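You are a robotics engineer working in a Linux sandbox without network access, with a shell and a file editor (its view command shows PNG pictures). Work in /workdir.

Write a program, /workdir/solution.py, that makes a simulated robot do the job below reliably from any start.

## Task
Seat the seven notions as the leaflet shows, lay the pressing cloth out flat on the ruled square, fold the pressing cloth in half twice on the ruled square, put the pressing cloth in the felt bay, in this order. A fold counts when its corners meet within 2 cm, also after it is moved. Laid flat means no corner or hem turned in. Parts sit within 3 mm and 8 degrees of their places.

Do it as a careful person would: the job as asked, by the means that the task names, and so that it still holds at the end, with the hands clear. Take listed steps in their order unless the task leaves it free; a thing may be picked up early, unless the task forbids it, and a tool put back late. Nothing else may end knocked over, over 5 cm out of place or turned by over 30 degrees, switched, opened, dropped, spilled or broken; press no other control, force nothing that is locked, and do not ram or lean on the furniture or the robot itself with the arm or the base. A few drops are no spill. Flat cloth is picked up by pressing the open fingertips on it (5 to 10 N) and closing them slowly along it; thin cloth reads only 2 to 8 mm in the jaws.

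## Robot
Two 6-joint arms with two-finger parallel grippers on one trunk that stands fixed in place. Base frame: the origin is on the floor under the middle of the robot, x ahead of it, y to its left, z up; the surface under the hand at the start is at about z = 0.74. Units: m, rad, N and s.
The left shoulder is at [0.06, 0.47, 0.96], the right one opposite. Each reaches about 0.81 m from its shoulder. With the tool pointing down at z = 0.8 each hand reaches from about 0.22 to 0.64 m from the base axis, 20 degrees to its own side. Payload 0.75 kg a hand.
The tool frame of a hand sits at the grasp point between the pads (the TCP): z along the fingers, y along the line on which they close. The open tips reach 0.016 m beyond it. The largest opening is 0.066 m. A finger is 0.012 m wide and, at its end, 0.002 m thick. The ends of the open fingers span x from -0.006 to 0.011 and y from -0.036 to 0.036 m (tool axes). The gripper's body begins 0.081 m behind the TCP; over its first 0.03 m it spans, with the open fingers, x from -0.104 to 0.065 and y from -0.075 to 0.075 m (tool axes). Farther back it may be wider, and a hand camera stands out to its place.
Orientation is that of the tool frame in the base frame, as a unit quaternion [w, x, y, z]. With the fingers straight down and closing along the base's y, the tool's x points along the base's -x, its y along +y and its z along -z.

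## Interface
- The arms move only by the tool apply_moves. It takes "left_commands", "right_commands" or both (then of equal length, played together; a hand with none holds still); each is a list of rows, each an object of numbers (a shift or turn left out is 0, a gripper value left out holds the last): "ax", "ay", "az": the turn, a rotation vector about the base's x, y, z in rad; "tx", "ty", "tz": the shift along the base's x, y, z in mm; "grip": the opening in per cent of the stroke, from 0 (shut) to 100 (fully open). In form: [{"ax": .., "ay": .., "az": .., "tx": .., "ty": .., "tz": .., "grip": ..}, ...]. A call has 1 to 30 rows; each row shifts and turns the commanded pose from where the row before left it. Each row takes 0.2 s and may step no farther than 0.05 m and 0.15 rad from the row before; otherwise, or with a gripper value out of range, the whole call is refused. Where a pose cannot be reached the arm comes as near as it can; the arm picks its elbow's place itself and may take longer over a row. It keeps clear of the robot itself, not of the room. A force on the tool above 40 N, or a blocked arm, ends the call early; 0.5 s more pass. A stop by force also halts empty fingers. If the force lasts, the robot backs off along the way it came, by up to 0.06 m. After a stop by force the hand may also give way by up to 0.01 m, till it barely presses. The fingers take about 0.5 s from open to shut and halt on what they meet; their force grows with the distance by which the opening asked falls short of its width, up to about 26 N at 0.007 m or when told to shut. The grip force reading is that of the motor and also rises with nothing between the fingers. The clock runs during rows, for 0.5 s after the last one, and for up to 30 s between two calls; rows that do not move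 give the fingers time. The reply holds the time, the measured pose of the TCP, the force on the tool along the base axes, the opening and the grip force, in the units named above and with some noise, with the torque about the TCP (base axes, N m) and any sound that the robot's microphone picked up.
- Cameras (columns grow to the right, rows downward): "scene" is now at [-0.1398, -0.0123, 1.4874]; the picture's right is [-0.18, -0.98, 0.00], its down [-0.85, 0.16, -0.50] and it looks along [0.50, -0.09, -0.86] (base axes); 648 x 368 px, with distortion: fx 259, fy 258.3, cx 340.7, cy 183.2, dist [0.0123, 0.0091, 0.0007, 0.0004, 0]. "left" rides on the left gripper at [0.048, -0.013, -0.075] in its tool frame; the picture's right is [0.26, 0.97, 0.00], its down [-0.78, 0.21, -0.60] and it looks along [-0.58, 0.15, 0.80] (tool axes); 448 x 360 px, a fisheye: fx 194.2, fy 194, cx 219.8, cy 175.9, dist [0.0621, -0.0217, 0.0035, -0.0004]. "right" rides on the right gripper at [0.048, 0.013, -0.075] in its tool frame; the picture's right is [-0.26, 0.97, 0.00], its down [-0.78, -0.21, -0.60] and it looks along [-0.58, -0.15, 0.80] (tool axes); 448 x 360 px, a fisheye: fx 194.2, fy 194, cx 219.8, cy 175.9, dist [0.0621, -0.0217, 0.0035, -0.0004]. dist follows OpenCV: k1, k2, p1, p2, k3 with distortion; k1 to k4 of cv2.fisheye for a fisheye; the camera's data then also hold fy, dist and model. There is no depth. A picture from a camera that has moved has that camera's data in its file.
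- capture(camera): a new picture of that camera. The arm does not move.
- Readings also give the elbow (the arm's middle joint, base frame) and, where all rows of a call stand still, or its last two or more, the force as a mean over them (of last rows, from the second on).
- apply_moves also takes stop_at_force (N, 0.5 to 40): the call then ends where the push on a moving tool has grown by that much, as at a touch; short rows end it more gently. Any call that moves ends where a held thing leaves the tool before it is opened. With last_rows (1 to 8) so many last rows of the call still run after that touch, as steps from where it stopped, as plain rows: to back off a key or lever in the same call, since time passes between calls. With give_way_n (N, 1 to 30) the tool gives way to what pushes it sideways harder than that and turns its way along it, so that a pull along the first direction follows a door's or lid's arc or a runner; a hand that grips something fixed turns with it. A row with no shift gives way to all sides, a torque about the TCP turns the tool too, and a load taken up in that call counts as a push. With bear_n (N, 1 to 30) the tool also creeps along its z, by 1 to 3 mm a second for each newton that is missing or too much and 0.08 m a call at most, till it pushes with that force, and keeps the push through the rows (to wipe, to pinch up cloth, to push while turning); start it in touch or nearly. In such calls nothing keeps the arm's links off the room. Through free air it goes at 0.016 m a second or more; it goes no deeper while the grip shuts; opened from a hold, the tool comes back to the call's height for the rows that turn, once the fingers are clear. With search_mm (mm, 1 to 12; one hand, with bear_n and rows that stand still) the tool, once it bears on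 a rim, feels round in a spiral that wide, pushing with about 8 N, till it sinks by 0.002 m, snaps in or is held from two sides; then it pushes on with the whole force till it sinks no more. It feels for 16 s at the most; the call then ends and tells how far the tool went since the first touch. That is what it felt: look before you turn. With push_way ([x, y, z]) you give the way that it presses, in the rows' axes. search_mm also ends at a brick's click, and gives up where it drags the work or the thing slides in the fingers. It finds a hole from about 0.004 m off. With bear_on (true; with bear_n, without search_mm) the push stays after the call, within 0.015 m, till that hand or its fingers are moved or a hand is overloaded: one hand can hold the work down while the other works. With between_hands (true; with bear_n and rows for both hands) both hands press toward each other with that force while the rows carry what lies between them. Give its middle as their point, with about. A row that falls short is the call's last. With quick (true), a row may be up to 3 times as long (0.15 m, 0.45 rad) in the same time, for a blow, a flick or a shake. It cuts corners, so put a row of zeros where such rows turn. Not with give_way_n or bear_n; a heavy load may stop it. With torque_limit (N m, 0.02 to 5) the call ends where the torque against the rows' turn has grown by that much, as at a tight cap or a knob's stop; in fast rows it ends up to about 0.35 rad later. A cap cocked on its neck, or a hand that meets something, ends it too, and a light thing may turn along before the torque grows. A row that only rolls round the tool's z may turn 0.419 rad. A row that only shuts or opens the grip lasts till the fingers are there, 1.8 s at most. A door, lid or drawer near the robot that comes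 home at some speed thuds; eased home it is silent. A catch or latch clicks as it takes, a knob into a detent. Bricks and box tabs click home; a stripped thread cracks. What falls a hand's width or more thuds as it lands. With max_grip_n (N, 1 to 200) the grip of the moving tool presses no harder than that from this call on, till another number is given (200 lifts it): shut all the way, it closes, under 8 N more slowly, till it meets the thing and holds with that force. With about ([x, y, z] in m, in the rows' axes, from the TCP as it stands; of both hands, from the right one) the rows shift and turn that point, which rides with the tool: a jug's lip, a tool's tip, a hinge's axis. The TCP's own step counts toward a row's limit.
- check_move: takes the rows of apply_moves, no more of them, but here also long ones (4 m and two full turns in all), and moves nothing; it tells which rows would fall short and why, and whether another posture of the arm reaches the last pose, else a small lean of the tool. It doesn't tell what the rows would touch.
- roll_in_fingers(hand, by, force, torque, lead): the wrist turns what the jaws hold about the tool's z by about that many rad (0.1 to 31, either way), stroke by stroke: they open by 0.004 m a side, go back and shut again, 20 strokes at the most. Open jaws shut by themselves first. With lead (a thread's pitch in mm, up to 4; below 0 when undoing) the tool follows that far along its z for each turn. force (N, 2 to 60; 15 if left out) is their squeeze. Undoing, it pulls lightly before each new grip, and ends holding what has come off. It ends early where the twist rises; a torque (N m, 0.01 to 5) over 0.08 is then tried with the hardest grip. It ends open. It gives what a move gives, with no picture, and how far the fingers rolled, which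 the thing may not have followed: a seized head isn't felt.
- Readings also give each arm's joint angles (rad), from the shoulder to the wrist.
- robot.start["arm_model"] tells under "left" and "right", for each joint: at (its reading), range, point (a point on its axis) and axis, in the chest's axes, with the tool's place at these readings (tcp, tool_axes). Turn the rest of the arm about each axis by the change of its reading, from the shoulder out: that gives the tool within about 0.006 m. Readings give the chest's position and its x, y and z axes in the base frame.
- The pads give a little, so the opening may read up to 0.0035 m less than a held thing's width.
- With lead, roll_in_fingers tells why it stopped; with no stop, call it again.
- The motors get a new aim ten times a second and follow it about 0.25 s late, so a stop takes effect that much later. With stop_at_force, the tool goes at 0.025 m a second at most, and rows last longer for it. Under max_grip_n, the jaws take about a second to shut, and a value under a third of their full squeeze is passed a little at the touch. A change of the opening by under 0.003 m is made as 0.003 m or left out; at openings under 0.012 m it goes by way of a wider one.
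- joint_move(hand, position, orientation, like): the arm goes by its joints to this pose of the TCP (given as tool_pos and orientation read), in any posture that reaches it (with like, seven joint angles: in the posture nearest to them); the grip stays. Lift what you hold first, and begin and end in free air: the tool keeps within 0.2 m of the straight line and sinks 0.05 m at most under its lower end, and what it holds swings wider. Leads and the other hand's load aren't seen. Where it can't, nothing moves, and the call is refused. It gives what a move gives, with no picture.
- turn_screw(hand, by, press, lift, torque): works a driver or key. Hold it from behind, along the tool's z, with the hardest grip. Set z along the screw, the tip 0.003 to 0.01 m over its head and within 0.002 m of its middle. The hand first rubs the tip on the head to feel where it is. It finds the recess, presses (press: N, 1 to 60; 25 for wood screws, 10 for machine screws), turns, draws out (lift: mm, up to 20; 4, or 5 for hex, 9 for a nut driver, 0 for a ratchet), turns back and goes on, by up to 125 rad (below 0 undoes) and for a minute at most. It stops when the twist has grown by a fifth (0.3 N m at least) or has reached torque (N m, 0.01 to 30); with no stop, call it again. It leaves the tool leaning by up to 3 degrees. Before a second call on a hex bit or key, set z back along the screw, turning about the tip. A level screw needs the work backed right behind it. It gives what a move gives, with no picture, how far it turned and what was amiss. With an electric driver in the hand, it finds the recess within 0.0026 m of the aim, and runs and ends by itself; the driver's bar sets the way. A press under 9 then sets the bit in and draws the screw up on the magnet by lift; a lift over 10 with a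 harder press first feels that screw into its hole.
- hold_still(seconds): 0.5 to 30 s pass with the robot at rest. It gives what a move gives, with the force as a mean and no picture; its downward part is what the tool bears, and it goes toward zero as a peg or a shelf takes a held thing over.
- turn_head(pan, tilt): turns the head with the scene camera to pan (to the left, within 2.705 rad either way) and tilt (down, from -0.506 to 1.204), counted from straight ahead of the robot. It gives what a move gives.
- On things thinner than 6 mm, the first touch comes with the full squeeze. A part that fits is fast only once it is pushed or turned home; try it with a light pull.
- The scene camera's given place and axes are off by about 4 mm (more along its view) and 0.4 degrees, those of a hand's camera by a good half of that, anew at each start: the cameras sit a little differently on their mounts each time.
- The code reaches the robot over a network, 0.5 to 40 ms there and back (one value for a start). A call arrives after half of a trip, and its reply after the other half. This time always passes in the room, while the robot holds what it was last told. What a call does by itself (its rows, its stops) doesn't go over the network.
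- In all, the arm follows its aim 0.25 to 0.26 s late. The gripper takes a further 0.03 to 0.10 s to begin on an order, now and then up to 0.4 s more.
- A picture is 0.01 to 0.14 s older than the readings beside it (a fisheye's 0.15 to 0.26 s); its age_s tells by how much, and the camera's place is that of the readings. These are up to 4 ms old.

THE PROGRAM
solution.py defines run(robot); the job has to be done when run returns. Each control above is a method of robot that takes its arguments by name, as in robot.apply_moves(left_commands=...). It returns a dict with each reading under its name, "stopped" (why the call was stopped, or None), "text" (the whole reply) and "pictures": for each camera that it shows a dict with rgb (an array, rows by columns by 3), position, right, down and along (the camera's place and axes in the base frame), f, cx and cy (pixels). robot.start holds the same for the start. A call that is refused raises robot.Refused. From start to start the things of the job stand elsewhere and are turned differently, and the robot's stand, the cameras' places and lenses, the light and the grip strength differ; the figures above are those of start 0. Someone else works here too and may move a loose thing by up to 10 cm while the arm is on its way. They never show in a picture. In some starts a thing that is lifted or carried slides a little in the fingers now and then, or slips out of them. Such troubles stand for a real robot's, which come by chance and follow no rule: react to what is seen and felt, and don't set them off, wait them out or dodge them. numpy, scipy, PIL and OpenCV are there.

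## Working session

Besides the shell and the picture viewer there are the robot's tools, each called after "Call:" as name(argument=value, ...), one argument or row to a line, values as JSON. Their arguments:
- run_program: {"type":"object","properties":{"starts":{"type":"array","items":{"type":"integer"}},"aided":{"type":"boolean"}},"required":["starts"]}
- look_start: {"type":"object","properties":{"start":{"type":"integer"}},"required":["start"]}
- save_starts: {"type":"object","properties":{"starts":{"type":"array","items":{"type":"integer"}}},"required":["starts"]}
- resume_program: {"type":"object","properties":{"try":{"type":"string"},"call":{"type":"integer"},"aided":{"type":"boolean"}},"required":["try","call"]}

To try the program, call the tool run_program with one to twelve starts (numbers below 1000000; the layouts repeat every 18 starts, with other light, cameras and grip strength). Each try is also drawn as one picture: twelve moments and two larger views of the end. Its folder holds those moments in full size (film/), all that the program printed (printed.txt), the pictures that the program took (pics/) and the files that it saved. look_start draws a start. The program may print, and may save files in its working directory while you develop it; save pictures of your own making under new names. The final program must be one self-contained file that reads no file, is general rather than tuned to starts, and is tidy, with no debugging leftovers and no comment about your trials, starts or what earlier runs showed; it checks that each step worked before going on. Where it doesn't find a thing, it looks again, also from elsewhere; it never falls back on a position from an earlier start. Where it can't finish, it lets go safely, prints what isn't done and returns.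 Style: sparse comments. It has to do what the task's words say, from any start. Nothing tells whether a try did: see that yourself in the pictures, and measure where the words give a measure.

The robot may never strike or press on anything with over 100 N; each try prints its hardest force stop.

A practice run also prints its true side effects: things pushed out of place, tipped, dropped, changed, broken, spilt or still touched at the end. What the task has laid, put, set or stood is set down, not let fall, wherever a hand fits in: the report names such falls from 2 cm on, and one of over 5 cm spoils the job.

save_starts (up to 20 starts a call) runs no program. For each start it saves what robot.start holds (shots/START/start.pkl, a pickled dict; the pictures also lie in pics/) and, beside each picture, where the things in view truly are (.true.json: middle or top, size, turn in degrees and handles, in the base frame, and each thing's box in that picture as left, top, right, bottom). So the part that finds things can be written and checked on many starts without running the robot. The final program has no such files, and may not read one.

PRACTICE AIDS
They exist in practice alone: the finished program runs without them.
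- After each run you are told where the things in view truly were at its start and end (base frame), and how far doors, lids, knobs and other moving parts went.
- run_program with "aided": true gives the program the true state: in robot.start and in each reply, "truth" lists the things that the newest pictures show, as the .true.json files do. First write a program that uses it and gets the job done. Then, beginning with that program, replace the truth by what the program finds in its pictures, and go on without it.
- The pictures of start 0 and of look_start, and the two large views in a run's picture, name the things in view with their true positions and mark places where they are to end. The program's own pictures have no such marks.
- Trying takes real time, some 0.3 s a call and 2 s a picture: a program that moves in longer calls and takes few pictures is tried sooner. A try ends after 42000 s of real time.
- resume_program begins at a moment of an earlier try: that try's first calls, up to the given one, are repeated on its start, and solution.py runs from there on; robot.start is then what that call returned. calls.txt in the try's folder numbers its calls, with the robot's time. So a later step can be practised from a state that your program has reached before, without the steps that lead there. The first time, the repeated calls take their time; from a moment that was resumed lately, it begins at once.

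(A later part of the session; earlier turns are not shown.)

```bash
cd /workdir && wc -l src/*.py && cat src/i_job.py && grep -n "def tip_over" -A70 src/f_notions.py
```

```text
   275 src/a_geometry.py
   308 src/b_robot.py
   152 src/c_mat.py
   245 src/d_cloth_sight.py
   126 src/e_tray_sight.py
   184 src/f_notion_sight.py
   472 src/f_notions.py
   519 src/g_cloth.py
   307 src/h_fold.py
   182 src/i_job.py
  2770 total
WHOLE, STRIP, TURNED_STRIP, QUARTER = (1, 1), (1, 0.5), (0.5, 1), (0.5, 0.5)
CORNER_GAP = 0.017
TIME_LIMIT = 6600


def lies_as(cloth, shape, leeway=1):
    """Whether the cloth is a rectangle with these parts of its width across and along the ruled square."""
    corners = cloth.sheet()
    return (corners is not None and abs(cloth.area / (np.prod(shape) * CLOTH ** 2) - 0.99) < 0.13 * leeway
            and np.abs(sides_of(corners) - CLOTH * np.array(shape * 2)).max() < 0.035 * leeway)


def reshape(rig, cloth, step, before, after):
    """The cloth once the step has given it its new shape; None if it has lost the old one instead."""
    for _ in range(7):
        if cloth is None or not lies_as(cloth, before):
            break
        if not step(rig, cloth):
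            put_down(rig)
        cloth = survey(rig)
        if lies_as(cloth, after):
            return cloth
    return None


def fold(rig, cloth):
    cloth = reshape(rig, cloth, first_fold, WHOLE, STRIP)
    cloth = reshape(rig, cloth, turn_strip, STRIP, TURNED_STRIP)
    return reshape(rig, cloth, second_fold, TURNED_STRIP, QUARTER)


def take_by_fold(rig, cloth):
    """Takes all four layers at the middle of the fold on the right, while the left hand keeps them from shifting."""
    arm, corners = rig.right, cloth.sheet()
    grip = SideGrip(rig, [arm], lengthwise(corners))
    edge, left = at_height(0.495 * corners[1].p + 0.505 * corners[2].p, TABLE), grip.inward[arm]
    hover(rig, grip.under({arm: edge}, -0.02, 0))
    seen = close_map(rig, arm, 0.006).outermost(edge - 0.025 * grip.ahead, left, 0.02)
    if seen is None or abs((seen - edge) @ left) > 0.016:
        return False
    put_finger(rig, rig.left, at_height((corners[0].p + corners[3].p) / 2, TABLE + 0.003) - 0.03 * left, 5.0)
    grip.scoop({arm: edge + left * ((seen - edge) @ left)}, [(0.006, 0.002), (0.014, 0.002)])
    lift(rig, rig.left, by=0.09)
    if arm.width < 0.002:
        grip.give_up()
        return False
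    return True


def lay_in_bay(rig):
    """Draws the cloth by its fold over the wall of the bay, so that the loose corners trail and stay flat."""
    def at(y, z, width=0.0):
        return grip.leaning(arm, rig.tray(BAY + [-0.004, y, z]), 0.76, width)

    arm, left = rig.right, rig.tray.R[:, 1]
    grip, widths = SideGrip(rig, [arm], rig.tray.R[:, 0]), np.linspace(0, 0.016, 4)[1:]
    rig.move({arm: [arm.pose.shifted(UP * 0.025 - 0.01 * left), at(0.19, 0.06), at(0.08, 0.06), at(0, 0.05), at(-0.05, 0.035),
                    at(-0.045, 0.009)]}, 0.009)
    rig.play({arm: [at(-0.045, 0.009, width) for width in widths]}, {arm: widths})
    rig.let_go([arm], widths[-1], 1)
    rig.move({arm: [arm.pose.shifted(UP * 0.015 - 0.02 * left), arm.pose.shifted(UP * 0.08 - 0.06 * left)]}, 0.008)


def open_corner(rig, cloth):
    """Where the four corners of the twice folded cloth lie; the first of its hems runs to the second fold."""
    corners = cloth.sheet()
    fold = heading(bearing(rig.folded_side) + wrap(bearing(lengthwise(corners)) - bearing(rig.folded_side), np.pi / 2))
    hems = np.array([fold, np.cross(fold, UP)])
    return Corner(min((corner.p for corner in corners), key=lambda p: p @ hems.sum(0)), hems, rig.top_checks)


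def overhang(rig, cloth):
    """How far the upper half hides the corners of the lower one along either hem, and will once they have trailed."""
    guess = open_corner(rig, cloth)
    top = look_down(rig, guess.p, -guess.hems[0], 0.004).top_corner(guess)
    return np.zeros(2) if top is None else np.maximum(guess.hems @ (rig.bottom_corner - top.tip), 0) * [1.35, 1.2]


def top_in_bay(rig):
    """The top corner of the cloth if all of it lies inside the walls."""
    checks = find_checks(survey(rig).view, rig.mat)
    if checks is None or (np.abs(rig.tray.local(checks) - BAY)[:, :2] > BAY_SIZE / 2).any():
        return None
    guess = corner_in_bay(rig, checks)
    hover(rig, {rig.right: fingertip(rig.right, guess.p + [-0.04, 0, 0.03], bearing(rig.tray.R[:, 0]))})
    return ClothMap(rig.look(rig.right), Pose(rig.tray(BAY), rig.tray.R), 0.001, BOARD + 0.004, size=BAY_SIZE).top_corner(guess)


def is_top_layer(top):
    """Whether the top layer lies flat up to its corner; the layer under it has its checks one band farther from the side."""
    return top is not None and top.misfit < 0.45 and top.from_fold < 0.162 and top.inset[1] < 0.0125


def corners_meet(top, hidden):
    """Whether the top corner, what stands out under it and the hidden corners lie together."""
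    return is_top_layer(top) and length(np.maximum(top.inset, hidden)) < CORNER_GAP


def match_corners(rig, top, hidden):
    """Draws a top layer that has slipped back onto the corners beneath, and spreads the pinch again under pressure."""
    arm = rig.right
    for _ in range(3):
        if not is_top_layer(top) or corners_meet(top, hidden) or length(hidden) > 0.8 * CORNER_GAP:
            break
        pose = take_top_layer(rig, top)
        if pose is not None:
            press(rig, {arm: pose.shifted(0.7 * at_height(top.beneath - top.p, 0))}, {arm: 0.0}, 4.5)
        rig.let_go([arm], 0.04, 7)
        lift(rig, arm)
        top = top_in_bay(rig)
    return top


def stow(rig, cloth, notions):
    """Turns the second fold to the right and draws the cloth into the bay by it; its top corner there, or None."""
    goal = rig.mat([min(0.425 - rig.mat.p[0], 0.02), rig.cloth_y + 0.035, 0])
    for _ in range(7):
        middle = middle_of(cloth.sheet())
        angle = wrap(bearing(-rig.tray.R[:, 1]) - bearing(open_corner(rig, cloth).hems[0]))
        if abs(angle) > 0.3 or length(middle - goal) > 0.035:
            slide_folded(rig, middle, goal, angle + np.clip(angle / 2, -0.3, 0.3))
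            rig.folded_side = -rig.tray.R[:, 1]
        else:
            find_tray(rig, notions)
            if take_by_fold(rig, cloth):
                lay_in_bay(rig)
                top = top_in_bay(rig)
                if top is not None:
                    return top
        cloth = survey(rig)
        if not lies_as(cloth, QUARTER, 2):
            break
    return None


def open_out(rig, top):
    """Unrolls badly folded cloth out of the bay and hangs it by the two corners of its top layer."""
    draw_from_bay(rig, top)
    let_go, cloth = at_height(tip_of(rig.right), TABLE), survey(rig)
    rig.folded_side = -rig.mat.R[:, 0]
    found = cloth.corners(let_go, 0.06)
    if not found or cloth.area < 0.33 * CLOTH ** 2:
        return False
    end = cloth.outermost(rig.mat.p, unit(rig.mat.R @ [-1, 1, 0]), MAT[0])
    hem = unit(found[0].p - end)
    other = Corner(end + hem * max(length(found[0].p - end) - 0.285, 0), np.array([hem, np.cross(UP, hem)]),
                   (1 - top.blue[0], top.blue[1]))
    taken = (take_corner(rig, rig.left, found[0], 1, surroundings(rig))
             and take_corner(rig, rig.right, other, 1, surroundings(rig) + hand_solids(rig.left.pose), covering=True))
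    return lay_taken(rig, taken, 1)


def fold_and_stow(rig, notions):
    top = None
    while rig.reply["clock"] < TIME_LIMIT:
        spread = hang_and_lay(rig) if top is None else open_out(rig, top)
        cloth, top = fold(rig, smooth(rig)) if spread else None, None
        if cloth is not None:
            hidden = overhang(rig, cloth)
            top = match_corners(rig, stow(rig, cloth, notions), hidden)
            if corners_meet(top, hidden):
                rig.park(*rig.arms)
                return
    raise Failed("no attempt left the cloth neatly folded in the bay")


def run(robot):
    rig, left_to_do = Rig(robot), "seating the notions, folding the cloth and stowing it"
    try:
        rig.park(*rig.arms)
        calibrate_scene(rig)
        for arm in rig.arms[::-1]:
            rig.make_way(arm)
            calibrate_arm(rig, arm)
        notions = seat_notions(rig)
        left_to_do = "folding the cloth and stowing it"
        make_room(rig, notions)
        fold_and_stow(rig, notions)
    except (Failed, robot.Refused) as trouble:
        put_down(rig)
        rig.park(*rig.arms)
        print(f"Not done: {left_to_do} ({trouble}).")
279:def tip_over(rig, tape, wheel, notions):
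280-    """Takes the tape measure off its rim by its faces and tips it onto its back."""
281-    arm, opening, views = arm_for(rig, wheel.p), tape.height + 0.02, []
282-    rig.make_way(arm)
283-    for y in (0.07, -0.07, 0):
284-        rig.go(arm, arm.over(wheel([0, y, 0.12])), width=OPENING, within=0.01)
285-        views.append(clear_look(rig, arm))
286-    wheel = wheel_pose(tape, views, floor_plan(rig)) or wheel
287-    yaw = arm.outward(wheel.p) + wrap(bearing(wheel.R[:, 0]) - arm.outward(wheel.p), np.pi)
288-    grip = Pose(wheel.p + UP * 0.008, tool_axes(yaw))
289-    rig.go(arm, grip.shifted(UP * 0.07), width=opening)
290-    rig.go(arm, grip, 0.007)
291-    rig.grip({arm: 0.0}, 8)
292-    rig.grip({arm: 0.0})
293-    if abs(arm.width - tape.height) < 0.005:
294-        tipped = Pose(UP * (tape.radius + 0.002), turn([0.8, 0, 0]))
295-        stand_tilted(rig, arm, tipped * wheel.inverse() * grip, opening, obstacles(rig, notions, tape))
296-    else:
297-        rig.let_go([arm], 2 * tape.radius + 0.009)
298-        rig.move({arm: rise_to(arm, OVERHEAD)}, 0.012)
299-
300-
301-def turn_over(rig, tape, notions):
302-    """Turns the tape measure from its face onto its rim, and on from there."""
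303-    def choose():
304-        return next(((hold, yaw) for _, yaw in ways(arm, hold, tape.pose.p, OPENING, solids)), None)
305-
306-    arm, hold, solids = rig.right, pitched_hold(tape, -0.65), obstacles(rig, notions, tape)
307-    if pick_up(rig, arm, tape, choose):
308-        on_rim = Pose([tape.height / 2, 0, tape.radius + 0.001], turn([0, -np.pi / 2, 0]))
309-        place = stand_tilted(rig, arm, on_rim * tape.hold.inverse(), 2 * tape.radius + 0.012, solids)
310-        tip_over(rig, tape, place * flat_pose(0, 0, -np.pi / 2, tape.radius), notions)
311-
312-
313-def look_at_tray(rig, notions, held=None):
314-    """The view of the right camera with the tray's pose in it, which also checks what the hand holds."""
315-    view = clear_look(rig, rig.right)
316-    if held and not check_hold(rig.right, held, view):
317-        return view, None
318-    hidden = [held.pose(held.points)] if held else []
319-    hidden += [notion.pose(notion.points) for notion in notions if notion.seated]
320-    tray = see_tray(view, rig.tray, hidden)
321-    if tray is not None:
322-        rig.tray = flat_pose(0, 0, bearing(tray.R[:, 0]), TABLE + BOARD)
323-        rig.tray.p[:2] = (tray([-0.12, 0, 0]) - rig.tray([-0.12, 0, 0]))[:2]
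324-        for notion in notions:
325-            if notion.seated:
326-                notion.pose = rig.tray * Pose(notion.seat, np.eye(3))
327-    return view, tray
328-
329-
330-def find_tray(rig, notions):
331-    if rig.right.width < 0.002:
332-        rig.let_go([rig.right], OPENING, 1)
333-    if not any(look_at_tray(rig, notions)[1] for _ in lookouts(rig, rig.right)):
334-        raise Failed("the fitting tray was not found")
335-
336-
337-def off_seat(rig, notion, notions):
338-    """Where the held notion's foot is from its seat and how much it tilts, with the seat's place; None if unseen."""
339-    tray = look_at_tray(rig, notions, notion)[1]
340-    if tray is None:
341-        return None
342-    seat = tray(notion.seat)
343-    return notion.pose.p - seat, length(np.cross(notion.pose.R[:, 2], tray.R[:, 2])), seat
344-
345-
346-def line_up(rig, notion, notions, yaw, aim):
347-    """Brings the held notion to this offset from its seat and gives the seat's place; None if that is not near."""
348-    for _ in range(4):
349-        seen = off_seat(rig, notion, notions)
```

```bash
cd /workdir && sed -n 1,278p src/f_notions.py
```

```text
OVERHEAD = 0.835
RIM = 0.008
PITCHES = (0, -0.15, 0.15, -0.3, 0.3, -0.45, 0.45, -0.6)
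# Places and yaws from the middle of the ruled square.
LOOKOUTS = {"left": [(-0.07, 0.32, 0.2, -0.2), (-0.07, 0.44, 0.2, -0.2), (0.02, 0.27, 0.2, -0.3), (-0.12, 0.44, 0.16, -1.5),
                     (-0.12, 0.32, 0.16, -1.3), (-0.08, 0.17, 0.2, -0.6), (0.04, 0.24, 0.16, -0.3), (-0.12, 0.26, 0.16, 0.9),
                     (0.0, 0.46, 0.17, 0.0), (-0.16, 0.36, 0.2, -0.4), (-0.1, 0.5, 0.2, -1.2), (-0.15, 0.28, 0.19, -0.8)],
            "right": [(-0.08, -0.3, 0.19, 0.0), (-0.1, -0.25, 0.2, -0.5), (-0.08, -0.38, 0.2, 0.5), (-0.02, -0.3, 0.24, 0.0),
                      (-0.12, -0.2, 0.17, 1.4), (-0.08, -0.1, 0.2, 0.3), (-0.08, 0.03, 0.2, 0.6), (0.03, -0.08, 0.2, 0.4)]}


def tray_solids(tray, notions):
    """The tray's walls and the things that stand on its board."""
    x, y = BAY_SIZE / 2
    walls = [([-x - 0.007, -y - 0.007], [-x, y + 0.007]), ([x, -y - 0.007], [x + 0.007, y + 0.007]),
             ([-x, -y - 0.007], [x, -y]), ([-x, y], [x, y + 0.007])]
    solids = [Solid(tray, BAY + np.r_[low, -BOARD], BAY + np.r_[high, 0.028]) for low, high in walls]
    for notion in notions:
        empty = (notion.radius + 0.005 if notion.ringed else 0.006, notion.entry)
        solids.append(post(tray(notion.seat), *((notion.radius + 0.003, notion.height) if notion.seated else empty)))
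    return solids


def loose(notions):
    return [notion for notion in notions if not notion.seated and notion.pose is not None]


def obstacles(rig, notions, but):
    others = [notion for notion in notions if notion is not but]
    return surroundings(rig) + [notion.solid() for notion in loose(others)] + tray_solids(rig.tray, others)


def clear_look(rig, arm):
    view = look_on_mat(rig, arm)
    view.clear = in_clear(view)
    return view


def rise_to(arm, z):
    return arm.pose.shifted(UP * max(0, z - tip_of(arm)[2]))


def lookouts(rig, arm, near=None):
    """Takes the hand to its lookouts one by one, those first that are near a given place."""
    rig.make_way(arm)
    poses = [arm.over(rig.mat([x, y, z]), yaw) for x, y, z, yaw in LOOKOUTS[arm.name]]
    for pose in poses if near is None else sorted(poses, key=lambda pose: length((pose.p - near)[:2])):
        rig.go(arm, [rise_to(arm, OVERHEAD), pose], within=0.02)
        yield


def floor_plan(rig):
    """Where loose notions may stand."""
    plan = Plan((0.18, rig.mat.p[0] + 0.2), rig.mat.p[1] + np.array([-0.52, 0.62]), 0.0015, TABLE + 0.003)
    plan.points[(np.abs(rig.tray.local(plan.points)[..., :2]) < [0.18, 0.125]).all(-1), 2] = rig.tray.p[2]
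    plan.points[(np.abs(rig.mat.local(plan.points)[..., :2]) < [0.18, 0.17]).all(-1) & (plan.points[..., 2] < TABLE + BOARD), 2] = TABLE
    return plan


def identify(notions, views, plan):
    """Places those notions anew that were not known or whose old place these views show; False if some are missing."""
    sought = [notion for notion in notions if not notion.seated and (notion.pose is None or any(map(notion.in_sight, views)))]
    taken = [notion for notion in notions if notion not in sought]

    def place(notion, colour, least):
        poses = [pose for rating, pose in sightings(notion, views, plan, 10 + 8 * len(views))
                 if rating * 0.5 ** sum(length(pose.p - p) < 0.015 for p in notion.missed_at) > least
                 and all(length((pose.p - other.pose.p)[:2]) > 0.8 * (other.radius + notion.radius) for other in taken)
                 and (not notion.thread or thread_colour(views, pose.p) == colour)]
        notion.pose = poses[0] if poses else None
        taken.extend([notion] * bool(poses))

    for notion in sorted(sought, key=lambda notion: -notion.radius):
        place(notion, notion.thread, 0.21 if len(views) < 8 else 0.12)
    reels = [notion for notion in sought if notion.thread and notion.pose is None]
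    if len(reels) == 1 and len(views) > 4:
        place(reels[0], None, 0.35)
    return len(taken) == len(notions)


def find_notions(rig, notions, near=None):
    """Looks from more and more places while loose notions are missing, and gives the views."""
    views, plan = [], floor_plan(rig)
    for arm in rig.arms[::-1 if near is not None and near[1] < rig.mat.p[1] + 0.18 else 1]:
        rig.let_go([arm], OPENING, 1)
        for _ in lookouts(rig, arm, near):
            views.append(clear_look(rig, arm))
            if len(views) >= 2 + (near is None) and identify(notions, views, plan):
                return views
    return views


def spot(notion, view, within=0.02):
    """The notion's pose if the view shows it standing about where it was."""
    x, y, z = notion.pose.p
    plan = Plan((x - 0.04 - within, x + 0.04 + within), (y - 0.04 - within, y + 0.04 + within), 0.001, z)
    for _, pose in sightings(notion, [view], plan, 3):
        if length(pose.p - notion.pose.p) < within:
            return pose
    fits = [notion.fit(view, view.clear, notion.pose.shifted(UP * z), [0.003, 0.003, 0.002, 0, 0, 0], [8, 5, 3, 2]) for z in (0, -0.005, 0.005)]
    return next((fit.pose for fit in fits if fit.shown > 0.7 and fit.share > 0.65), None)


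def holding(hold, foot, yaw):
    """The hand's pose that stands what it holds at this place."""
    return Pose(foot, turn(UP * yaw)) * hold.inverse()


def ways(arm, hold, foot, width, solids):
    """The yaws at which the hand fits in at this place, each after its cost, the easiest first."""
    options = []
    for swing in np.radians(np.arange(-150, 151, 10)):
        pose = holding(hold, foot, arm.outward(foot) + swing)
        room = clearance(pose, width, solids) if arm.reaches(pose) else 0
        if room > 0:
            options.append((0.1 * swing ** 2 + 3 * max(0, 1 - room / 0.012) ** 2, arm.outward(foot) + swing))
    return sorted(options)


def pitched_hold(notion, pitch):
    R, depth = tool_axes(0.0, [pitch, 0]), notion.waist - notion.tips
    return Pose(UP * notion.waist - R @ [max(0, 0.0018 - 0.15 * depth), 0, TIP - depth / np.cos(pitch)], R).inverse()


def plan_pick(arm, notion, goal, solids, twist=None):
    """The easiest hold and yaw for taking the notion so that it can be stood at the goal, turned by the twist."""
    options = []
    for pitch in PITCHES:
        hold = pitched_hold(notion, pitch)
        puts = ways(arm, hold, goal, 2 * notion.radius + 0.01, solids)
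        takes = ways(arm, hold, notion.pose.p, 2 * notion.radius + 0.014, solids) if puts else []
        options += [(a + b + 3 * abs(pitch), hold, take) for (a, take), (b, put) in itertools.product(takes, puts)
                    if twist is None or abs(wrap(put - take - twist)) < 0.09]
        if any(cost < 0.3 + 3 * abs(pitch) for cost, _, _ in options):
            break
    return min(options, key=lambda option: option[0])[1:] if options else None


def holds(arm, notion):
    return 1.45 * notion.radius - 0.002 < arm.width < 2 * notion.radius + 0.003


def check_hold(arm, notion, view):
    """Measures how the notion sits between the fingers; False if it is not there."""
    if not holds(arm, notion):
        return False
    hand, clear = view.pose * view.mount.inverse(), np.ones_like(view.clear)
    fit = notion.fit(view, clear, hand * notion.hold, [0.002, 0.0005, 0.002, 0.002, notion.height / 2, 0], [5, 3, 2, 2])
    if fit.share < 0.7:
        fits = [notion.fit(view, clear, hand * notion.hold * Pose([x, 0, z], turn([0, tilt, 0])), [0.004, 0.0005, 0.004, 0.002, 0.1, 0], [8, 5, 3, 2])
                for x, z, tilt in lattice([-0.004, 0, 0.004], [0.005, 0, -0.005, -0.01], [-0.2, 0, 0.2])]
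        fits = [other for other in fits if abs((hand.local(other.pose(UP * notion.waist)) - notion.hold(UP * notion.waist))[0]) < 0.007]
        fit = max([fit] + fits, key=lambda other: other.share + 0.18 * (other is fit))
    if fit.share > 0.5:
        notion.hold = hand.inverse() * fit.pose
    notion.pose = hand * notion.hold
    notion.upturned = notion.cue is yellow and is_upturned(notion, view)
    return True


def approach(rig, arm, notion, choose):
    """Takes the open hand to just over the notion while looking at it; gives the hold and yaw, or None."""
    height, last = OVERHEAD - notion.pose.p[2], None
    for _ in range(6):
        way = choose()
        if way is None:
            return None
        goal = holding(way[0], notion.pose.p, way[1])
        near = last is not None and length(last.p - goal.p) < 0.005 and length(last.twist_to(goal)[3:]) < 0.2
        if near and height < notion.height + 0.011:
            return way
        if near:
            height = notion.height + 0.01
            rig.go(arm, goal.shifted(UP * (height - notion.tips)), 0.015, min(2 * notion.radius + 0.022, OPENING), 0.002)
        else:
            height = OVERHEAD - notion.pose.p[2]
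            rig.go(arm, [rise_to(arm, OVERHEAD), goal.shifted(UP * (height - notion.tips))], width=OPENING, within=0.006)
        view, last = clear_look(rig, arm), goal
        seen = spot(notion, view)
        if seen is None:
            notion.missed_at.append(notion.pose.p)
            return None
        notion.pose = Pose(at_height(seen.p, notion.pose.p[2]), seen.R)
        if notion.cue is yellow and notion.tab is None:
            notion.tab = tab_bearing(view, seen)
    return None


def pick_up(rig, arm, notion, choose):
    """Fingers that go deeper than the rim of the notions tray close in above it, so that they never take it along."""
    rig.make_way(arm)
    way = approach(rig, arm, notion, choose)
    if way is None:
        return False
    hold, yaw = way
    pose, opening = holding(hold, notion.pose.p, yaw), min(2 * notion.radius + 0.014, OPENING)
    above_rim = pose.shifted(UP * 0.005 * (notion.tips < RIM))
    if rig.move({arm: [pose.shifted(UP * (notion.height - notion.tips + 0.006)), above_rim]}, 0.007, {arm: opening}):
        rig.settle({arm: above_rim}, 0.0018, 3)
        if notion.tips < RIM:
            rig.grip({arm: 2 * notion.radius + 0.003}, 3)
            rig.go(arm, pose, 0.002, within=0.0022)
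        rig.grip({arm: 2 * notion.radius - 0.003}, 4)
        rig.grip({arm: 0.0}, 2)
        notion.hold = arm.pose.inverse() * Pose(notion.pose.p, turn(UP * yaw))
        notion.hold.p[1] = 0
        notion.tab = None if notion.tab is None else notion.tab - yaw
        rig.move({arm: arm.pose.shifted(UP * 0.015)}, 0.008)
        if check_hold(arm, notion, clear_look(rig, arm)):
            return True
    rig.let_go([arm], opening)
    return False


def carry(rig, arm, notion, goal, solids):
    """Takes the held notion to above the goal, no higher than what lies between asks for."""
    points = np.concatenate([hand_points(arm.width), notion.hold(notion.points)])
    for level in np.arange(max((goal * notion.hold).p[2], TABLE + 0.022), 0.84, 0.01):
        route = [pose.shifted(UP * max(0, level - (pose * notion.hold).p[2])) for pose in (arm.pose, goal)]
        if all(solid.gap(arm.between(*route, t)(points)) > 0.02 for t in np.linspace(0, 1, 25) for solid in solids if solid is not PLATFORM):
            break
    return rig.go(arm, route, 0.022, within=0.004) and holds(arm, notion)


def release(rig, arm, notion):
    rig.grip({arm: arm.width + 0.003}, 3)
    rig.let_go([arm], 2 * notion.radius + 0.009, 2)
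    rig.move({arm: [arm.pose.shifted(UP * (notion.height - notion.tips + 0.004)), rise_to(arm, OVERHEAD)]}, 0.012)


def arm_for(rig, p):
    return rig.right if length(rig.right.lean_to_reach(at_height(p, TABLE + 0.033))) == 0 else rig.left


def relay_place(rig, solids):
    """A free crossing of the ruling that both hands reach."""
    aim = np.array([max(0.31, rig.mat.p[0] - 0.15), min(0.0, rig.mat.p[1] + 0.15), TABLE])
    return min(rig.mat(lattice(*np.outer(MAT, np.arange(-3, 4) / 8), [0])),
               key=lambda p: length(p - aim) + 5 * max(0, 0.06 - min(solid.gap(p[None] + UP * 0.01) for solid in solids)))


def stand_at_relay(rig, arm, notion, solids):
    place = relay_place(rig, solids)
    for _ in range(3):
        options = ways(arm, notion.hold, place, arm.width + 0.012, solids)
        yaw = options[0][1] if options else arm.outward(place)
        if not (carry(rig, arm, notion, holding(notion.hold, place + UP * 0.01, yaw), solids) and check_hold(arm, notion, clear_look(rig, arm))):
            return False
        if notion.pose.R[2, 2] > 0.97:
            break
    rig.go(arm, holding(notion.hold, place + UP * 0.006, yaw), 0.01, within=0.003)
    rig.move({arm: holding(notion.hold, place - UP * 0.0005, yaw)}, 0.003)
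    release(rig, arm, notion)
    notion.pose = Pose(place, np.eye(3))
    return True


def hand_over(rig, arm, notion, notions):
    """Stands the notion on the ruled square, where the right hand takes it best."""
    solids = obstacles(rig, notions, notion)
    return (pick_up(rig, arm, notion, lambda: plan_pick(arm, notion, relay_place(rig, solids), solids))
            and stand_at_relay(rig, arm, notion, solids))


def stand_tilted(rig, arm, hand, opening, solids):
    """Lets go of the tape measure on the ruled square with the hand at this pose from its lowest point; gives that place."""
    place = relay_place(rig, solids) + [0.05, 0, 0]
    options = ways(arm, hand.inverse(), place, opening, solids)
    place = Pose(place, turn(UP * (options[0][1] if options else arm.outward(place))))
    goal = place * hand
    rig.go(arm, [rise_to(arm, OVERHEAD), goal.shifted(UP * 0.07), goal.shifted(UP * 0.01)], 0.02, within=0.003)
    rig.go(arm, goal, 0.003, within=0.002)
    rig.let_go([arm], opening, 6)
    rig.move({arm: [arm.pose.shifted(UP * z) * flat_pose(0, 0, 0, -0.04) for z in (0, 0.06)]}, 0.01)
    rig.let_go([arm], OPENING, 1)
    return place
```

```bash
cd /workdir && sed -n 346,472p src/f_notions.py; grep -n "def ray\b\|\.ray(" src/*.py; nproc
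```

```text
def line_up(rig, notion, notions, yaw, aim):
    """Brings the held notion to this offset from its seat and gives the seat's place; None if that is not near."""
    for _ in range(4):
        seen = off_seat(rig, notion, notions)
        if seen is None or length((seen[0] - aim)[:2]) > 0.015:
            return None
        off, tilt, seat = seen
        if length((off - aim)[:2]) < 0.002 and abs((off - aim)[2]) < 0.004 and tilt < 0.05:
            break
        rig.go(rig.right, holding(notion.hold, seat + aim, yaw), 0.008, within=0.0012)
    return seat


def insert(rig, notion, notions, yaw):
    """Lowers the notion onto its seat; where it catches on the way in, it is tried a little to the other side."""
    arm, axis, aside = rig.right, notion.hold.R[:, 2], np.zeros(3)
    for _ in range(6):
        seat = line_up(rig, notion, notions, yaw, aside + UP * (notion.entry + 0.007))
        if seat is None:
            return False
        rig.move({arm: [holding(notion.hold, seat + aside + UP * (notion.entry + z), yaw) for z in (0.003, -0.005)]}, 0.0025)
        seen = off_seat(rig, notion, notions)
        if seen is None:
            return False
        off, tilt, seat = seen
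        if off[2] < notion.entry - 0.0025 and length(off[:2]) < 0.0035 and tilt < (0.17 if notion.ringed else 0.09):
            tips = (tip_of(arm) - notion.pose.p)[2]
            low = max(0.0015, notion.ringed * (notion.entry + 0.002 - tips))
            if off[2] > low + 0.001:
                rig.move({arm: arm.pose.shifted(UP * (low - off[2]))}, 0.004)
            return True
        rig.move({arm: arm.pose.shifted(UP * (notion.entry + 0.007 - off[2]))}, 0.005)
        if length(notion.hold.R[:, 2] - axis) > 0.25:
            break
        aside = 0.7 * aside - 0.0012 * unit(at_height(off, 0))
    return False


def sits_home(rig, notion, notions):
    notion.seated, notion.pose = True, rig.tray * Pose(notion.seat, np.eye(3))
    view, tray = look_at_tray(rig, notions)
    home = (tray or rig.tray) * Pose(notion.seat, np.eye(3))
    fit = notion.fit(view, view.clear, home, [0.002, 0.002, 0.0003, 0.02, 0.02, 0], [5, 3, 2, 2], notion.ringed * (notion.entry + 0.003) - 0.001)
    off = home.local(fit.pose(UP * notion.height / 2)) - UP * notion.height / 2
    tilt = length(np.cross(fit.pose.R[:, 2], home.R[:, 2]))
    notion.seated = fit.share > 0.4 and length(off[:2]) < 0.0045 and off[2] < 0.006 and tilt < 0.14
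    return notion.seated


def plan_seating(rig, notion, solids):
    """The tape measure's tab is to face the tray's front, as on the leaflet."""
    twist = None if notion.tab is None else bearing(-rig.tray.R[:, 0]) - notion.tab
    return plan_pick(rig.right, notion, rig.tray(notion.seat), solids, twist)


def seat_notion(rig, notion, notions):
    arm, solids = rig.right, obstacles(rig, notions, notion)
    if not pick_up(rig, arm, notion, lambda: plan_seating(rig, notion, solids)):
        return False
    for _ in range(3):
        seat, solids = rig.tray(notion.seat), obstacles(rig, notions, notion)
        options = ways(arm, notion.hold, seat, arm.width + 0.009, solids)
        if not options:
            return False
        yaw = options[0][1]
        if notion.tab is not None:
            wanted = bearing(-rig.tray.R[:, 0]) - notion.tab
            yaw = wanted if any(abs(wrap(wanted - option[1])) < 0.18 for option in options) else yaw
        above = holding(notion.hold, seat + UP * (notion.entry + 0.008), yaw)
        if not carry(rig, arm, notion, above, solids + [Solid(rig.tray, [-0.18, -0.125, -BOARD], [0.18, 0.125, 0.03])]):
            return False
        if insert(rig, notion, notions, yaw):
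            release(rig, arm, notion)
            return sits_home(rig, notion, notions)
        if not holds(arm, notion) or length(rig.tray(notion.seat) - seat) < 0.01:
            return False
    return False


def locate(rig, notion, notions, near):
    """Whether the notion's place is known or can be found, if need be by tipping the tape measure off its rim."""
    for _ in range(4):
        views = find_notions(rig, notions, near) if notion.pose is None else []
        wheel = wheel_pose(notion, views, floor_plan(rig)) if notion.pose is None and notion.cue is yellow else None
        if wheel is None:
            break
        tip_over(rig, notion, wheel, notions)
        near = rig.mat.p
    return notion.pose is not None


def seat_notions(rig):
    notions = the_notions()
    find_tray(rig, notions)
    for notion in notions:
        near, relayed = None, False
        for _ in range(10):
            if not locate(rig, notion, notions, near):
                break
            arm, notion.tab = arm_for(rig, notion.pose.p), None
            if relayed and notion.upturned:
                arm, relayed = rig.right, False
                turn_over(rig, notion, notions)
            elif relayed or (arm is rig.right and notion.cue is not yellow and plan_seating(rig, notion, obstacles(rig, notions, notion))):
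                arm, relayed = rig.right, False
                if seat_notion(rig, notion, notions):
                    break
            else:
                relayed = hand_over(rig, arm, notion, notions)
            if not relayed and notion.hold is not None and holds(arm, notion):
                relayed = stand_at_relay(rig, arm, notion, obstacles(rig, notions, notion))
            if not relayed:
                near, notion.pose = arm.pose.p, None
            if arm is rig.right and not relayed:
                find_tray(rig, notions)
        if not notion.seated:
            raise Failed(f"the {notion.name} could not be seated")
    return notions


def make_room(rig, notions):
    """Notes where the two trays stand, and moves the cloth's place aside if one is on the ruled square."""
    left = pink_tray_edge(survey(rig).view, rig.mat)
    right = rig.mat.local(rig.tray(lattice([-0.18, 0.18], [0.125], [0])))[:, 1].max()
    rig.fixtures = tray_solids(rig.tray, notions) + [Solid(rig.mat, [-0.22, left, 0], [0.05, left + 0.26, 0.013])]
    rig.free, middle = (right + 0.01, left - 0.008), (left + right) / 2
    rig.cloth_y = np.clip(np.clip(0, min(right + 0.18, middle), max(left - 0.175, middle)), -0.02, 0.035)
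src/a_geometry.py:152:    def ray(self, uv):
2
```

```bash
cd /workdir && sed -n 145,165p src/a_geometry.py; grep -n "ray" src/*.py | grep -v array | head
```

```text
            u = x * d + 2 * k[2] * x * y + k[3] * (s + 2 * x * x)
            v = y * d + k[2] * (s + 2 * y * y) + 2 * k[3] * x * y
        return np.stack([u, v], -1) * self.focal + self.centre

    def project(self, points):
        return self.pixel(self.pose.local(points))

    def ray(self, uv):
        m, k = (np.asarray(uv, float) - self.centre) / self.focal, self.dist
        if self.fisheye:
            d = length(m) + 1e-12
            t = d
            for _ in range(8):
                s = t * t
                t = d / (1 + s * (k[0] + s * (k[1] + s * (k[2] + s * k[3]))))
            q = np.concatenate([m * (np.sin(t) / d)[..., None], np.cos(t)[..., None]], -1)
        else:
            q = np.concatenate([m, np.ones(m.shape[:-1] + (1,))], -1)
            for _ in range(6):
                q[..., :2] -= (self.pixel(q) - uv) / self.focal
        return unit(q) @ self.pose.R.T
src/a_geometry.py:1:"""Seats the notions in the fitting tray, then spreads, folds and stows the pressing cloth."""
src/a_geometry.py:152:    def ray(self, uv):
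src/b_robot.py:162:        self.mat = self.tray = None
src/d_cloth_sight.py:44:def pink_tray_edge(view, mat):
src/d_cloth_sight.py:45:    """How far left of the middle of the ruled square the notions tray begins."""
src/d_cloth_sight.py:77:    """The cloth on a green mat of this size, seen from above; free is the span of y that the trays leave uncovered."""
src/d_cloth_sight.py:118:        """How far the outline strays inside the straight sides between these corners."""
src/e_tray_sight.py:79:def search_tray(view, clear):
src/e_tray_sight.py:103:def fit_tray(view, clear, tray, spans):
src/e_tray_sight.py:104:    """The tray's pose as this camera has it, if its seats and edges match."""
```

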